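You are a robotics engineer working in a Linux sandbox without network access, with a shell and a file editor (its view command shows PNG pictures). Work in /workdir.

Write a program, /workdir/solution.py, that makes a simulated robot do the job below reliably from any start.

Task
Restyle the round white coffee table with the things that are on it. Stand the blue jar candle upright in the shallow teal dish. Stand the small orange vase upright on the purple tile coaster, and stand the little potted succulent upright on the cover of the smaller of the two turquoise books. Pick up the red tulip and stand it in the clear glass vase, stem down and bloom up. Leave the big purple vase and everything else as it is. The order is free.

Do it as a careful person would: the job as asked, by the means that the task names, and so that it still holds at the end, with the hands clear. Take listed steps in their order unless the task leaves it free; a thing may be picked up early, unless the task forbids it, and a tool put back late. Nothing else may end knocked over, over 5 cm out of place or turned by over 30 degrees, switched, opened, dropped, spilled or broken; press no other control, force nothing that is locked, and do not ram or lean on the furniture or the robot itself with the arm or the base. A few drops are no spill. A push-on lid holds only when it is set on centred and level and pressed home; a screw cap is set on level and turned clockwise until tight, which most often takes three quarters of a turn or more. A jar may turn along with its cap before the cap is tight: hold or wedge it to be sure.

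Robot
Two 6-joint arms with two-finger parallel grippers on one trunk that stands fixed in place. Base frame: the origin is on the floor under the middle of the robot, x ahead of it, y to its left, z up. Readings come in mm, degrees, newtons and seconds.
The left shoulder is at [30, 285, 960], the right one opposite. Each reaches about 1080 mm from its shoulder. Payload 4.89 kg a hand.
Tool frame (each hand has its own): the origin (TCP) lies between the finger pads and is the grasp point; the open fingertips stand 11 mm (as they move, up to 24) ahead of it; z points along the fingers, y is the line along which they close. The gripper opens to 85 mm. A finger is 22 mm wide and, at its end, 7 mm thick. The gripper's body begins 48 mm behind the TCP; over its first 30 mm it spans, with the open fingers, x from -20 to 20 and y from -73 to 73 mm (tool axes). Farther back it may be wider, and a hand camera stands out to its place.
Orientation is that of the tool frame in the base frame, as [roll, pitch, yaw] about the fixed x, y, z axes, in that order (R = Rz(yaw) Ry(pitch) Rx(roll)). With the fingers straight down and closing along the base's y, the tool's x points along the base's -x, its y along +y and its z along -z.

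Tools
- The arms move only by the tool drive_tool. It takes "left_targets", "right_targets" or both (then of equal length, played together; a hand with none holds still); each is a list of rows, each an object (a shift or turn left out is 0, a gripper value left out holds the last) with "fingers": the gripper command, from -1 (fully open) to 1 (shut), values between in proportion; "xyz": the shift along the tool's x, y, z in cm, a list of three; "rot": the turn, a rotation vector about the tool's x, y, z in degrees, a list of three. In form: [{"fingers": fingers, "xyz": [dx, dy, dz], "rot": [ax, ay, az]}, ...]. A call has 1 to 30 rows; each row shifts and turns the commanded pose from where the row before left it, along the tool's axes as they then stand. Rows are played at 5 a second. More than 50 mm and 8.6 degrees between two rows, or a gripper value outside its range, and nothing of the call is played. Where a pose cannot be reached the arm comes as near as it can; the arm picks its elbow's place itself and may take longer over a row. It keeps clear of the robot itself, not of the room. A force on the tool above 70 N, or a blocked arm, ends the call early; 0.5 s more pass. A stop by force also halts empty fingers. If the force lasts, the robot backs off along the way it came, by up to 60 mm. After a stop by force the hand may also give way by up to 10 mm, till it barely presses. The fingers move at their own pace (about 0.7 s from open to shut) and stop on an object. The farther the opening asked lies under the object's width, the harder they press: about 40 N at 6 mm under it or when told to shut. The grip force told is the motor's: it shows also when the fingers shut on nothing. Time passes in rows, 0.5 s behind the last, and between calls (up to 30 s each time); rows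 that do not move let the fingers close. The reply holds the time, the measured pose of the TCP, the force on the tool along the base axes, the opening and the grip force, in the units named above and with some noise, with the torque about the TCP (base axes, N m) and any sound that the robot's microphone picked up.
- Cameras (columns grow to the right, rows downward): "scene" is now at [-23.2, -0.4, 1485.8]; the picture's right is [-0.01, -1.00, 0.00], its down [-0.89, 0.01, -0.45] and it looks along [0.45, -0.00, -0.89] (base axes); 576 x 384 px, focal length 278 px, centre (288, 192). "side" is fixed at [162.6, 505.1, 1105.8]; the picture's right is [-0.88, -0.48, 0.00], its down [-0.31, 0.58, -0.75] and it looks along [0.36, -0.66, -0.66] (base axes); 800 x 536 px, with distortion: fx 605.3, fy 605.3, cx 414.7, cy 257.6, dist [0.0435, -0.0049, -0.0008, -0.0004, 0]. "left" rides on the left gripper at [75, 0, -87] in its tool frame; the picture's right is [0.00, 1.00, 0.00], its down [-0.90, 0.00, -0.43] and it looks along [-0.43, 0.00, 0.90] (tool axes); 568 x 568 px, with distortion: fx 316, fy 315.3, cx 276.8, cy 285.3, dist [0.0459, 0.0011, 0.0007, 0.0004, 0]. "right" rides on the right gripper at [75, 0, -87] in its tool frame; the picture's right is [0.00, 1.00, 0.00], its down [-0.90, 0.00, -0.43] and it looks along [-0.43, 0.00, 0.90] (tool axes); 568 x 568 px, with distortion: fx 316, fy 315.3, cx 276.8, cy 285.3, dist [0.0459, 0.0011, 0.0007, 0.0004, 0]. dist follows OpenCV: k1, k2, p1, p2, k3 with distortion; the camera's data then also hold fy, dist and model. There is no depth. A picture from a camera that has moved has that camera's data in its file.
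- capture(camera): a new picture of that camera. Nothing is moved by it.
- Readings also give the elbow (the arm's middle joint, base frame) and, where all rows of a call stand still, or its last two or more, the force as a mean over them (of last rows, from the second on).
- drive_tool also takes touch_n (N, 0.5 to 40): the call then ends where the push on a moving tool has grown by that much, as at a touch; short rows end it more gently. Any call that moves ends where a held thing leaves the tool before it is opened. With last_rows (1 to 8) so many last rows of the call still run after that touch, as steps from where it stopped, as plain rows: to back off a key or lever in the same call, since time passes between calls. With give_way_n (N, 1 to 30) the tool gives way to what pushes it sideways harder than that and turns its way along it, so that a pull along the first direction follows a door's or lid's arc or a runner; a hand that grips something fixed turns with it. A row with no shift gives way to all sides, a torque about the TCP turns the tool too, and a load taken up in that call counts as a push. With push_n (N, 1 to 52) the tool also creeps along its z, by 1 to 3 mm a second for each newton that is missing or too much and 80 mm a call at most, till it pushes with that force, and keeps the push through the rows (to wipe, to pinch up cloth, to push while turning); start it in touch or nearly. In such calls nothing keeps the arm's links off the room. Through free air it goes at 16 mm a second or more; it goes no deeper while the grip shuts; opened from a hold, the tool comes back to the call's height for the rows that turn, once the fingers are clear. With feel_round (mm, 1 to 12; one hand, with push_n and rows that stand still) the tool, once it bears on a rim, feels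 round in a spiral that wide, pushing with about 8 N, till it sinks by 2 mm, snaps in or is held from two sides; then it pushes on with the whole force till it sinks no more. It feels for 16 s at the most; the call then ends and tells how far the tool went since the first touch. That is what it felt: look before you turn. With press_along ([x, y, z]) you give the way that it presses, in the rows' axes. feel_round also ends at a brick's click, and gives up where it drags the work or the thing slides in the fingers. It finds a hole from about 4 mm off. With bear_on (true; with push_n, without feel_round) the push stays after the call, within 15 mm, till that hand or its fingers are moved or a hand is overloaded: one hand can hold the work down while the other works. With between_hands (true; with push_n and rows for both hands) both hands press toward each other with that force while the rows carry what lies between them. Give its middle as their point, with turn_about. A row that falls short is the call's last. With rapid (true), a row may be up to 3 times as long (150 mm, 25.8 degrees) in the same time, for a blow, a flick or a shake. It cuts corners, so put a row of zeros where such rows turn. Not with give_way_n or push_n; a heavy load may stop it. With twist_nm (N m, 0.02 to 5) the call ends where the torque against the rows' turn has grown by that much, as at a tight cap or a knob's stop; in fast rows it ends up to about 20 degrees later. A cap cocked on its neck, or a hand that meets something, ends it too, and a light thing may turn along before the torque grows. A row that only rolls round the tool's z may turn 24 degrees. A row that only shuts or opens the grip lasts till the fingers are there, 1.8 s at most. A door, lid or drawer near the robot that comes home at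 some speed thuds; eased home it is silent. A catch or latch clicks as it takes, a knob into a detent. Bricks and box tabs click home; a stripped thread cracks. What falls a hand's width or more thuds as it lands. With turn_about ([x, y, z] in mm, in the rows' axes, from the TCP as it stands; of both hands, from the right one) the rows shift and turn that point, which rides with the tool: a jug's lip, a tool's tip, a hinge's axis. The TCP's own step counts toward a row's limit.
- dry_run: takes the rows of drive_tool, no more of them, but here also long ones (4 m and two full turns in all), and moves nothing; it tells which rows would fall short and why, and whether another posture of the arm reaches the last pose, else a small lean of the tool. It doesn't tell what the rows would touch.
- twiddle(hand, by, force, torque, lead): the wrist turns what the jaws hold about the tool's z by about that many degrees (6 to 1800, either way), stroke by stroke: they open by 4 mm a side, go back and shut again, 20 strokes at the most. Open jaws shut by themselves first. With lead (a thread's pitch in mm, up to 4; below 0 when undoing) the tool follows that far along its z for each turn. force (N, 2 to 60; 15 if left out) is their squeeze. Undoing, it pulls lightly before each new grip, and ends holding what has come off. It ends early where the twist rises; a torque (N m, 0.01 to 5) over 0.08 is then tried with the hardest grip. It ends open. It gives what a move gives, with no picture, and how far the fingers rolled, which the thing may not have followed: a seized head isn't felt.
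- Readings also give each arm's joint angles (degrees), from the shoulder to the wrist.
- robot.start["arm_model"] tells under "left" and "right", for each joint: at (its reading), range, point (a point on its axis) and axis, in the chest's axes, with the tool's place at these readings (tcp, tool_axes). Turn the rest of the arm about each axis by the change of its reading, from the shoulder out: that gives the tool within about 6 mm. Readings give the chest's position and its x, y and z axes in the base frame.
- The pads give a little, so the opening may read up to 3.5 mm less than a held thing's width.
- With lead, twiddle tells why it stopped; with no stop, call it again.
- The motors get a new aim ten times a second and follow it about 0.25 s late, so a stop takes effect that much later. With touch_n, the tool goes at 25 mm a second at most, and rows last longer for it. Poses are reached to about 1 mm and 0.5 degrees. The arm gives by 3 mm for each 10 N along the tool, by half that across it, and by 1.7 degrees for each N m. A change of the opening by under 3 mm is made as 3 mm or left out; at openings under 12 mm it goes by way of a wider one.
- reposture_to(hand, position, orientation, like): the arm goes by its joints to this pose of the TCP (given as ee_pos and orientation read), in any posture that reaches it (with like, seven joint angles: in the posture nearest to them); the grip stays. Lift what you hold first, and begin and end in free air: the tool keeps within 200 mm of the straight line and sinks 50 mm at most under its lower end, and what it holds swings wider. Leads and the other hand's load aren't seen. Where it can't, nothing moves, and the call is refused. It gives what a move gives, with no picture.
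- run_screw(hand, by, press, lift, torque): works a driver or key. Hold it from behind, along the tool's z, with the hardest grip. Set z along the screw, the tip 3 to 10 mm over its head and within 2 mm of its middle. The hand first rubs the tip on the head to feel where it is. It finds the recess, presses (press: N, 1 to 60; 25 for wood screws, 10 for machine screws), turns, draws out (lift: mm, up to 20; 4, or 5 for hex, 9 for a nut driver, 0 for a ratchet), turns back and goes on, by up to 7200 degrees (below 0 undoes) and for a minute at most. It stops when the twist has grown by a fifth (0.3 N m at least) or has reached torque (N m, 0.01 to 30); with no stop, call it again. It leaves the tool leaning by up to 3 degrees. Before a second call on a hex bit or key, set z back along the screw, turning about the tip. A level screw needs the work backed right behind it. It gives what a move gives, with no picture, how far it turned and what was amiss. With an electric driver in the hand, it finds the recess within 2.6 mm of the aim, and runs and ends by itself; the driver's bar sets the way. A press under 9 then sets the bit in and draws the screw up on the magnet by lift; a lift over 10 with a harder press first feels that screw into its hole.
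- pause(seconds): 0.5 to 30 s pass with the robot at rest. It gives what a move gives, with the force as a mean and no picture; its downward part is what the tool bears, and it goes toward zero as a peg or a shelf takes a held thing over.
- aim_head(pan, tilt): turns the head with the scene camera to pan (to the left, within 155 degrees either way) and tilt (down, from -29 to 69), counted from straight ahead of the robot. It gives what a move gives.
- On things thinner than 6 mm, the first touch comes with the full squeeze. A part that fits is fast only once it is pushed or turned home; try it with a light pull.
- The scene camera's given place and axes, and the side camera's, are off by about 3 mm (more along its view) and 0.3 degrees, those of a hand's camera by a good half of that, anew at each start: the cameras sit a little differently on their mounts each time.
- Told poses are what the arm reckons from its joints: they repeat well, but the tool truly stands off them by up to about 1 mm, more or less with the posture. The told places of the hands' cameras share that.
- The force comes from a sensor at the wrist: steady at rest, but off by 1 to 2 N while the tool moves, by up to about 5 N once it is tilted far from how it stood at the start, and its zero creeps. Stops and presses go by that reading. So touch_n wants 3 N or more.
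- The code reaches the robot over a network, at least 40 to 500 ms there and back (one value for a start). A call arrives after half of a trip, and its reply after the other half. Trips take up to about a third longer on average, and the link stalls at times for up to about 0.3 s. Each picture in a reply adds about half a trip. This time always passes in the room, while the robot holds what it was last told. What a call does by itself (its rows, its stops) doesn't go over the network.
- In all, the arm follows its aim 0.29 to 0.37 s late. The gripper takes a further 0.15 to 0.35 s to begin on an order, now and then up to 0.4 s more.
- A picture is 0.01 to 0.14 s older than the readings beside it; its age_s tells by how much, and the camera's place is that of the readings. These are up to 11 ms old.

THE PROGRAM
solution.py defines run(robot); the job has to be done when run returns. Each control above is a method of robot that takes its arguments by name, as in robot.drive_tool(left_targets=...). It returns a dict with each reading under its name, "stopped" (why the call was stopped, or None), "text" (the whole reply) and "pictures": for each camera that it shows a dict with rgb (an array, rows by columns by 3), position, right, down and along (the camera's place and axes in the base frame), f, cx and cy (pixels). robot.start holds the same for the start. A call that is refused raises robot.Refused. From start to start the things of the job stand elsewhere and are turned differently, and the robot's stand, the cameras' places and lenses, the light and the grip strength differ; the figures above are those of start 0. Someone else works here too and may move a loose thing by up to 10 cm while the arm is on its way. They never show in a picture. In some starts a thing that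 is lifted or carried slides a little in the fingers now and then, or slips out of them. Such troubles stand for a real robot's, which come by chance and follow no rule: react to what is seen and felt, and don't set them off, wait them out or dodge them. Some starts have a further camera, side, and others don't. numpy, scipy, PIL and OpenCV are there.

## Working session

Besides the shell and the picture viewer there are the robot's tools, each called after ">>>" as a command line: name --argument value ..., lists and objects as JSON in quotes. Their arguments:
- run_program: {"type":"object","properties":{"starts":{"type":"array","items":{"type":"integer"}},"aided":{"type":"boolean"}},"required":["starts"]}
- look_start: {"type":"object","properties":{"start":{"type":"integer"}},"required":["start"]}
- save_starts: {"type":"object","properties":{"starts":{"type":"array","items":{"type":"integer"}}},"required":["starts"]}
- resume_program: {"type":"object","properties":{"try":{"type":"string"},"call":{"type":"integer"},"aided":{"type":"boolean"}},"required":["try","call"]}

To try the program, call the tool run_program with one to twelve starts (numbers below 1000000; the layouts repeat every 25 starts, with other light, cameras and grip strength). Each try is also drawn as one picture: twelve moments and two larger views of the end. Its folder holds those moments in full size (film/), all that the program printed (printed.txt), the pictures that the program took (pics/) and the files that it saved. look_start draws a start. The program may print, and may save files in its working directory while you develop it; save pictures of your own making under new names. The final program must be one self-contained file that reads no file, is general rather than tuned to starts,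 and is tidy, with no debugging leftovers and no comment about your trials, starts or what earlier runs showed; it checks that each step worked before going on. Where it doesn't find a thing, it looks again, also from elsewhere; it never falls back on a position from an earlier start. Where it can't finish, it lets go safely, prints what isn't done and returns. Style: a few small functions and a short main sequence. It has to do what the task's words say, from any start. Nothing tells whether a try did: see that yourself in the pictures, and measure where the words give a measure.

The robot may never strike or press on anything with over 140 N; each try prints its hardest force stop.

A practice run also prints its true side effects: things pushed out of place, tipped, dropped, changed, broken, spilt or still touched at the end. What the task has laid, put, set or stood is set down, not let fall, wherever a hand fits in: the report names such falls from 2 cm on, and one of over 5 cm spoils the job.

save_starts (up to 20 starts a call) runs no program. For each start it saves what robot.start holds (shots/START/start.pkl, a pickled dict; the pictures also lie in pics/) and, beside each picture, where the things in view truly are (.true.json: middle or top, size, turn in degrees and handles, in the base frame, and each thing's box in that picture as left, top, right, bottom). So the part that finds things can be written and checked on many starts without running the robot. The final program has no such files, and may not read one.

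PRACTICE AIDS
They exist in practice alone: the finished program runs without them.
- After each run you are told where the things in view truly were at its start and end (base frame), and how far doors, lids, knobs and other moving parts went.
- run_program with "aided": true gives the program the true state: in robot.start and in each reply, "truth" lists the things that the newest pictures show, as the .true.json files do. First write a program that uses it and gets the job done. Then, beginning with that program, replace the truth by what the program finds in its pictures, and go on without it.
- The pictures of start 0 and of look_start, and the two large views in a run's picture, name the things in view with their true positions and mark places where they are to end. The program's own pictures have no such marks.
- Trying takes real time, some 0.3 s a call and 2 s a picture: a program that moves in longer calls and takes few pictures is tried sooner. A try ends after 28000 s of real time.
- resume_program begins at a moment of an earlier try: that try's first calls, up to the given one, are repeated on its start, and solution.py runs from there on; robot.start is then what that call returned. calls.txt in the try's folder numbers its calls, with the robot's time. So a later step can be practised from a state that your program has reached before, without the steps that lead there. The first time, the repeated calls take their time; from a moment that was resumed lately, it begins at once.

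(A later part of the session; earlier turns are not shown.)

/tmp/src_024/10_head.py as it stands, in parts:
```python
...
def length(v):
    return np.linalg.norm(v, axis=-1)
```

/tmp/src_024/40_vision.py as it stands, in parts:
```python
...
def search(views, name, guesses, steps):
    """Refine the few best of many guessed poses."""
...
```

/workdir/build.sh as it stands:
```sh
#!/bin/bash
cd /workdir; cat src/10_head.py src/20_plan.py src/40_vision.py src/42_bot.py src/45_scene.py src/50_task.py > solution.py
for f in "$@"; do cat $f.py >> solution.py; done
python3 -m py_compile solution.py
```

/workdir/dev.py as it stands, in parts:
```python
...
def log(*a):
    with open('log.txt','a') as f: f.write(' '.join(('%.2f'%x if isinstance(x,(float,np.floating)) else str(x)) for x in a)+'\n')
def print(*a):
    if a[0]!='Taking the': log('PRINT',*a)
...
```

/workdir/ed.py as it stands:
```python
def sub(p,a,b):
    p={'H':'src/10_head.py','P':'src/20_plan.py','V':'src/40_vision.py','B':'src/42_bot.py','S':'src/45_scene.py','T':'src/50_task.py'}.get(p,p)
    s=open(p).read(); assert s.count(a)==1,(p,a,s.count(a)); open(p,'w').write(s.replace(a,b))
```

```bash
cd /workdir && python3 - <<'EOF'
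from ed import sub
sub('P','''    margin = np.min([810 - span, radius - 190, 3 * (172 - abs(roll)), 200 * (bend - 0.3)], 0)
''','''    fold = np.minimum(*[length(wrist + 190 * z + side * y - cuff) for side in (-54, 54)])
    margin = np.min([810 - span, span - 160, radius - 190, 3 * (172 - abs(roll)), 200 * (bend - 0.3),
                     2 * (fold - 106)], 0)
''')
sub('P','''and the margin to the joints' limits."""''','''and the margin to the arm's own limits."""''')
EOF
./build.sh; cat t3.py; (python3 t3.py 0 > /tmp/a0 & python3 t3.py 1 > /tmp/a1; wait); cat /tmp/a0 /tmp/a1 | cut -c1-230
```

```text
exec(open('solution.py').read())
import sys,time
from cam import truth
np.set_printoptions(suppress=True,precision=0,linewidth=200)
NAMES={'orange vase':'small orange vase','candle':'jar candle','succulent':'succulent','dish':'teal dish','coaster':'tile coaster','glass':'glass vase','purple vase':'purple vase','book':'Sea Glass book','big book':'Coastal Houses book','tulip':'red tulip'}
def mkscene(s):
    T=truth(s); sc=Scene(); P=np.array(T['purple vase']['centre'],float); sc.at['table']=np.r_[P[:2]+[-114,138],402,0,0,0]
    for n,tn in NAMES.items():
        t=T.get(tn) or T.get(tn+'_top')
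        if n=='big book': sc.at[n]=np.r_[P[:2]+[-30,261],419,0,0,-88]; continue
        sc.at[n]=np.r_[t['centre'],-87*(n=='tulip'),0,t['yaw']-98*(n=='tulip')].astype(float)
    sc.at['tulip'][:3]=placed(np.array([[-11.,0,0]]),sc.at['tulip'])[0]
    return sc
if __name__=='__main__':
  for s in range(int(sys.argv[1]),25,2):
    sc=mkscene(s); o=[]
    todo=list(GOALS)
    while todo:
        n=todo.pop(0)
        t=Transfer(None,sc,n,0); t0=time.time()
        try:
            t.choose(); h=t.hand; B=sc.obstacles(h,n)
            c1=min(clearance(h,shifted(t.pick,*a),B) for a in APPROACH); c2=min(clearance(h,shifted(t.place,*a),B) for a in APPROACH)
            find_path(h,lookout(h),shifted(t.pick,*APPROACH[0]),sc.obstacles(h))
            ax=tool_axes(t.pick); t.hold=(ax@(sc.at[n][:3]-t.pick[:3]),ax@turn_of(sc.at[n]))
            class A:
                def pose(s,h): return shifted(t.pick,up=40)
            t.arms=A(); P=[]; t.move=lambda p,s:P.append(p); t.carry(glance(n,t.standing(t.spot(t.offset),t.place[3])))
            sc.at[n]=np.r_[t.spot(t.offset)+THINGS[n][0]*UP,0,0,0]
            if t.goal=='table' and len(o)<6: todo.insert(0,n); o.append('RELAY')
            if n=='tulip': sc.at['bloom']=sc.at.pop(n)+[60,0,150,0,0,0]
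            find_path(h,shifted(t.place,*APPROACH[0]),lookout(h),sc.obstacles(h))
            o.append('%s p%d y%.0f>%.0f c%.0f/%.0f z%.0f%s %.0fs'%(h[0],t.grip[1],t.pick[3],t.place[3],c1,c2,P[0][:,2].max(),' o%.0f'%length(t.offset) if t.offset.any() else '',time.time()-t0))
        except Trouble as e: o.append('TROUBLE %s %s'%(n,e))
    print(s,' | '.join(o))
0 l p45 y-30>-60 c31/33 z553 2s | l p30 y-60>-60 c42/17 z543 1s | r p45 y90>-10 c32/26 z713 2s | r p75 y-98>-100 c4/30 z945 3s
2 l p45 y-10>20 c30/33 z553 2s | l p30 y-130>-130 c34/17 z544 1s | r p45 y120>10 c34/18 z720 o32 2s | r p55 y-98>-100 c16/55 z945 2s
4 l p45 y-10>20 c30/33 z552 1s | l p30 y-50>-50 c42/17 z542 1s | r p45 y90>10 c32/14 z719 o32 2s | r p55 y-98>-100 c16/55 z945 3s
6 l p45 y-10>10 c30/33 z553 3s | l p15 y-20>-20 c35/16 z542 1s | r p45 y90>-10 c32/36 z718 o15 2s | l p65 y-98>-100 c16/33 z945 1s
8 l p45 y-30>-60 c31/31 z553 1s | r p30 y-100>-110 c30/17 z544 1s | r p45 y90>-0 c32/24 z719 o15 2s | r p65 y82>80 c16/36 z945 2s
10 l p45 y-10>20 c30/33 z553 2s | l p30 y-40>-40 c42/17 z542 1s | r p45 y120>-10 c33/33 z720 o15 2s | r p55 y-98>-100 c16/55 z945 2s
12 l p45 y-30>-70 c31/33 z553 1s | l p30 y-60>-60 c35/17 z543 1s | r p45 y70>-10 c36/30 z710 o15 2s | r p55 y-98>-100 c16/55 z945 3s
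14 l p45 y-30>-60 c31/30 z552 1s | l p30 y-60>-60 c35/17 z544 1s | r p35 y70>0 c43/12 z725 o30 2s | r p55 y-98>-100 c16/54 z945 3s
16 l p45 y-30>-60 c31/33 z552 1s | l p30 y-60>-60 c42/17 z542 1s | RELAY | r p-45 y-70>110 c41/29 z642 o112 1s | l p35 y-40>-40 c31/43 z571 1s | r p55 y-98>-100 c16/55 z945 3s
18 l p45 y-30>-70 c31/30 z551 1s | l p30 y-130>-130 c34/17 z544 1s | r p45 y80>10 c35/25 z714 o30 2s | r p55 y-98>-100 c16/55 z945 3s
20 l p45 y-10>10 c30/33 z552 2s | r p30 y-60>-60 c30/17 z544 1s | r p45 y70>-20 c39/39 z709 2s | r p55 y-98>-100 c16/55 z945 3s
22 l p45 y-10>-0 c30/33 z552 1s | r p15 y-40>-40 c34/16 z541 1s | l p35 y-50>-50 c31/43 z571 1s | r p55 y-98>-100 c16/55 z945 3s
24 l p35 y-100>-100 c33/33 z553 1s | l p30 y-40>-40 c27/17 z541 1s | r p35 y70>-0 c43/4 z726 o30 2s | r p55 y-98>-100 c16/51 z945 3s
1 l p45 y-30>-60 c31/33 z551 1s | r p30 y-60>-60 c35/17 z543 1s | r p45 y90>10 c32/18 z718 o32 2s | r p55 y-98>-100 c16/55 z945 3s
3 l p45 y-10>20 c30/33 z553 3s | l p30 y-70>-70 c32/17 z545 1s | r p45 y80>0 c36/28 z717 o30 1s | r p55 y-98>-100 c16/53 z945 3s
5 l p35 y-100>-100 c33/33 z552 1s | l p30 y-60>-60 c38/17 z543 1s | r p45 y90>10 c32/22 z719 o30 2s | r p55 y-98>-100 c16/55 z945 3s
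7 l p45 y-10>20 c30/33 z553 2s | l p30 y-130>-130 c35/17 z545 1s | r p45 y60>-0 c36/13 z724 o30 1s | r p55 y-98>-100 c16/55 z945 3s
9 l p45 y-10>20 c30/33 z553 1s | l p30 y-50>-50 c42/17 z542 1s | r p45 y120>20 c21/5 z727 o32 2s | r p55 y-98>-100 c16/49 z945 1s
11 l p35 y-100>-100 c33/33 z552 1s | l p30 y-60>-60 c34/17 z543 1s | r p45 y100>10 c35/8 z716 o32 2s | r p55 y-98>-100 c16/55 z945 3s
13 l p35 y-120>-120 c33/33 z552 1s | l p30 y-130>-130 c35/17 z544 1s | r p45 y80>-0 c36/30 z710 o30 1s | r p55 y-97>-100 c16/55 z945 3s
15 l p45 y-10>20 c30/33 z551 3s | l p30 y-70>-70 c35/17 z544 1s | r p45 y110>0 c35/24 z723 o15 2s | r p55 y-98>-100 c16/54 z945 2s
17 l p45 y-10>20 c30/33 z553 2s | r p30 y-110>-130 c30/17 z539 1s | r p45 y90>-10 c32/26 z714 2s | r p55 y-98>-100 c16/55 z945 3s
19 l p35 y-120>-120 c33/33 z553 1s | l p30 y-40>-40 c37/17 z541 1s | r p45 y90>-10 c32/30 z714 o15 2s | r p55 y-98>-100 c16/55 z945 3s
21 l p35 y-100>-100 c33/33 z553 1s | l p30 y-130>-130 c39/17 z543 1s | r p45 y90>10 c32/25 z719 o30 2s | r p55 y-98>-100 c16/55 z945 3s
23 l p45 y-10>20 c30/29 z551 2s | r p15 y-20>-20 c35/16 z542 1s | r p45 y90>-10 c32/31 z719 o15 1s | r p55 y-98>-100 c16/55 z945 3s
```

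```bash
cd /workdir && python3 - <<'EOF'
import glob,re
n=0
for f in sorted(glob.glob('runs/01[0-5]_*/log.txt')+glob.glob('runs/02[04]_*/log.txt')):
    L=open(f).read().split('\n'); ch=None; t0=None; n+=1
    for i,l in enumerate(L):
        if l.startswith('CHOOSE'): ch=l[7:14]
        if 'jaws 0' in l:
            m=re.search(r'#\d+ (\S+) [lr] \[',L[i-1]); t0=float(m[1]) if m else 0; k0=i
        if 'left the tool' in l and '#' in l: print(f[5:16],ch,'OUT',round(float(l.split()[1])-t0,1),'steps',i-k0,l[l.index('['):l.index(']')+1])
        m=re.search(r'hold (.*?) \[.*slid (\S+)',l)
        if m and float(m[2])>(8 if m[1]!='tulip' else 25): print(f[5:16],ch,'slid',m[2],'steps',i-k0)
print(n)
EOF
```

```text
011_start1/ succule slid 9.14 steps 4
011_start10 orange  slid 23.52 steps 2
011_start10 succule slid 19.91 steps 2
011_start16 tulip g slid 33.96 steps 8
011_start5/ succule slid 14.37 steps 2
011_start5/ tulip g slid 25.56 steps 9
011_start5/ tulip g slid 27.41 steps 13
011_start5/ tulip g slid 69.82 steps 17
011_start7/ tulip g slid 27.38 steps 9
011_start7/ tulip g slid 45.69 steps 17
011_start7/ tulip g slid 48.62 steps 4
011_start7/ tulip g slid 28.38 steps 7
011_start9/ orange  OUT 8.9 steps 3 [817.1 180.7 558.7 -71.9  34.9]
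011_start9/ candle  slid 23.22 steps 2
014_start1/ candle  OUT 7.4 steps 3 [642.4 -83.7 518.1 -40.1   0.4]
014_start1/ candle  slid 39.05 steps 2
014_start1/ candle  OUT 8.3 steps 4 [635.8 -80.4 512.6 139.9 -30.4]
014_start12 candle  slid 23.13 steps 2
014_start12 succule OUT 8.1 steps 4 [ 661.1 -282.4  650.9   57.7   44.4]
014_start5/ orange  OUT 4.1 steps 1 [850.4 111.8 540.6 -99.8  35. ]
014_start5/ orange  slid 29.51 steps 4
014_start5/ candle  slid 34.46 steps 2
014_start8/ tulip g slid 25.09 steps 2
015_start60 candle  slid 39.83 steps 2
015_start74 succule slid 13.22 steps 4
020_start77 candle  OUT 7.3 steps 3 [ 565.9  101.2  542.6 -127.8   30.2]
020_start86 orange  slid 23.26 steps 2
020_start86 candle  OUT 7.6 steps 3 [631.2  52.1 524.2 -61.2  30.1]
020_start86 candle  slid 20.76 steps 2
024_start75 orange  OUT 4.5 steps 1 [747.8   8.1 540.6 -30.2  45.1]
024_start77 candle  slid 25.86 steps 2
024_start83 orange  OUT 4.2 steps 1 [846.4  47.1 540.4 -29.9  45.5]
024_start84 succule slid 8.56 steps 4
53
```

```bash
cd /workdir && awk 'length>100' solution.py | wc -l; awk 'length>105' solution.py | wc -l; awk 'length>110' solution.py | wc -l; wc solution.py; python3 -m pyflakes solution.py 2>&1 | head; python3 - <<'EOF'
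import ast
t=ast.parse(open('/workdir/solution.py').read())
F=[(n.end_lineno-n.lineno+1,n.name) for n in ast.walk(t) if isinstance(n,ast.FunctionDef)]
print(len(F),sorted(F)[::-1][:14])
EOF
```

```text
54
22
10
 1045  6586 51631 solution.py
python3.13: No module named pyflakes
93 [(31, 'find'), (30, 'find_path'), (24, 'arm_balls'), (23, 'ways'), (22, 'take'), (22, 'deliver'), (21, 'match'), (21, 'close_in'), (20, 'follow'), (19, 'shape'), (17, 'run'), (17, 'part_evidence'), (15, 'survey'), (15, 'parts')]
```

```bash
cd /workdir && cp solution.py /tmp/before_tidy.py && rm -rf /tmp/src_pre && cp -r src /tmp/src_pre && for f in src/*; do awk -v f=$f 'length>100 {print f":"NR": "$0}' $f; done
```

```text
src/20_plan.py:54:     margin = np.min([810 - span, span - 160, radius - 190, 3 * (172 - abs(roll)), 200 * (bend - 0.3),
src/20_plan.py:112:         spread = width * np.array([90, 90, 90, 35, 0 if keep_level else 15]) / np.arange(1, 6)[:, None]
src/40_vision.py:37: # convex patch of that colour, a 'mouth' is such a patch that shows only from above, 'dots' lie on the
src/40_vision.py:59:     'tulip': [('area', 'red', 1, lathe(BLOOM, 0) @ [[1, 0, 0], [0, 1, 0], [-0.14, 0, 1]] + [16, 0, 0]),
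src/40_vision.py:128:     pixels = np.vstack([pixels[(90 < top) & (top < 250) & (pixels.min(1) > 0.72 * top)], np.ones(3)])
src/40_vision.py:139:     likeness = [-(slope[:, middle + finger] * slope[:, middle - finger]).mean() for middle in middles]
src/40_vision.py:174:         return ridge(image, points, 3 * normals) - ridge(image, points, 3 * normals[..., ::-1] * [1, -1]), points
src/40_vision.py:182:     return 0.6 * (inside - sample(layer, outer)) + 0.25 * sample(layer, core) + 0.4 * edge * inside, points
src/40_vision.py:214:                 evidence = evidence * (facing > 0.1)[:, None] + 0.2 * band(facing, -2, 0.5, 0.3)[:, None]
src/40_vision.py:245:         elite = trials[np.argsort(-match(views, name, pose + trials @ steps, grain))[:len(trials) // 7]]
src/42_bot.py:71:             views.append(view.behind(part for hand in SIDE for part in self.parts(hand, hand != camera)))
src/42_bot.py:80:             shapes.append(cuboid([-12, 12], side * (half + np.array([-1, 13])), [reach - 28, reach + 12]))
src/42_bot.py:81:             shapes.append(np.vstack([cuboid([-20, 20], side * (half + np.array([2, 22])), [reach - 24]),
src/42_bot.py:86:             shapes += [position + turn.apply(spot) + radius * ball for *spot, radius in HAND_BALLS[2:]]
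src/45_scene.py:3: # For each thing, those that carry others first: half its height, and the fit that shows it is there.
src/45_scene.py:10: # How far over its middle a thing carries another, and how far inside its edge that one has to stand.
src/45_scene.py:11: SEATS = {'table': (0, 80), 'big book': (17, 42), 'book': (9, 42), 'coaster': (6, 32), 'dish': (-9.5, 56),
src/45_scene.py:14: LYING = {'orange vase': ([-58, -88, -115], 44), 'candle': ([-65, -88], 37), 'succulent': ([-79, -95], 44),
src/45_scene.py:48:             return [block(pose, 0, TABLE_Z, TABLE_RADIUS)] + [block(pose[:2] + (x, y), 0, top, half=half)
src/45_scene.py:51:             return [block(self.at['glass'], pose[2] - 140, pose[2] + 35, 20 + length(pose[:2] - self.at['glass'][:2]))]
src/45_scene.py:57:             return [block((foot + top) / 2, TABLE_Z, pose[2] + LYING[name][1], 42, (middle - 35, 0), yaw)]
src/45_scene.py:77:         for base in ('big book', 'book', 'coaster', 'dish') if name in POTS else ('big book',) * (name == 'book'):
src/45_scene.py:89:             turns = [(tilt, 0, yaw) for tilt in tilts for yaw in range(0, 360, 20 if name in POTS else 8)]
src/45_scene.py:116:                 tipped, (pose, fit) = lying and name in POTS, self.fit(name, views, centre, radius, lying)
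src/45_scene.py:133:                     shapes += list(points[:, None] + cuboid(*[[-7, 7]] * 3)) if kind == 'dots' else [points]
src/45_scene.py:140:             guesses = np.vstack([grid(self.at['glass'], 130, 10, TABLE_Z + z) for z in (310, 325, 340)])
src/45_scene.py:158:         """Whether the thing is seen in its place; a pot that only fell there has yet to be seated."""
src/45_scene.py:161:         return 'bloom' in self.at if name == 'tulip' else name in self.seated and self.stands_on(name, GOALS[name])
src/50_task.py:5:     'orange vase': [(8, 45, 2, 46), (6, 35, 3, 47), (4, -35, -3, 47), (6, -45, -2, 46), (-6, 20, 1, 50)],
src/50_task.py:8:     'succulent': [(8, 45, 0, 55), (5, 53, 0, 53), (5, 35, 0, 57), (0, 20, 0, 60), (-3, 0, 0, 60), (3, -35, 0, 57),
src/50_task.py:12: # A thing that has tipped over can also be taken at pitches of 60, 75, 90, 105 and 120, at these heights.
src/50_task.py:13: STEEP = {'orange vase': (44, 43, 43, 43, 43), 'candle': (61, 58, 58, 40, 28), 'succulent': (50, 52, 55, 45, 33)}
src/50_task.py:15: JAWS = {'orange vase': (85, 79, 86), 'candle': (85, 70, 79), 'succulent': (85, 78, 86), 'tulip': (24, 2, 14)}
src/50_task.py:71:     return GRIPS[name] + [(-pitch / 3, way * pitch, 0, height) for pitch, height in steep for way in (-1, 1)]
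src/50_task.py:75:     """The headings from which level jaws can close across a thing's axis, and its lean toward them."""
src/50_task.py:83:     """The tool poses that hold a thing with that grip, one for each heading toward which it may lean."""
src/50_task.py:86:     points = middle + (height - THINGS[name][0]) * (cos * UP + sin * ahead) - short * (cos * ahead - sin * UP)
src/50_task.py:104:         self.arms, self.scene, self.name, self.goal, self.tries = arms, scene, name, GOALS[name], tries
src/50_task.py:124:             ways = list(self.ways(offsets, wish)) or list(self.ways(offsets, (-120, 120, 0), lying=True))
src/50_task.py:127:         self.hand, self.grip, self.offset, self.pick, self.place = max(ways, key=lambda way: way[0])[1:]
src/50_task.py:134:         others = [part[:6] + [0, 1e4] for part in others if part[6] < level + 100 and part[7] > level]
src/50_task.py:148:                 # Where it is laid down there also has to be room for the grip that will stand it up.
src/50_task.py:154:                 merit = before + after + 2 * np.minimum(least, 15) - 0.03 * abs(picks[:, None, 3] - places[:, 3])
src/50_task.py:155:                 i, j = np.unravel_index(np.where(least > self.room, merit, -1e3).argmax(), merit.shape)
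src/50_task.py:157:                     liking = (grip[0] - 0.4 * length(offset - wish) + 0.01 * SIDE[hand] * (start[1] + end[1])
src/50_task.py:162:         """Bring the open jaws round the thing, steered by the hand camera; tells whether they are."""
src/50_task.py:170:             aim = grip_poses(name, scene.at[name][:3], self.grip, self.pick[3] + turns, lean)[abs(turns).argmin()]
src/50_task.py:174:             arms.follow(hand, [shifted(aim, *station), onward], step=4 if index == 2 else 10, touch_n=5)
src/50_task.py:180:         arms.follow(hand, [shifted(self.pick, *station) for station in APPROACH[index::-1]], step=12)
src/50_task.py:224:             steps = [wrap(self.held_pose(twist) - expected) for twist in ([0, 1, 0], 4 * self.hold[1][:, 2])]
src/50_task.py:227:             guesses, steps = expected + np.outer(np.arange(-4, 44, 4), sink), [3 * sink, 0.7 * ahead]
src/50_task.py:229:         needed = match(views, self.name, expected[None], 0.7)[0] + 0.03 + 0.0025 * length(pose[:3] - expected[:3])
src/50_task.py:257:         """The tool pose in which the load stands upright, with its foot and its axis about that spot."""
src/50_task.py:348:         if not {name, GOALS[name]} & set(scene.missing) and {'table', 'purple vase', 'glass'} <= set(scene.at):
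```

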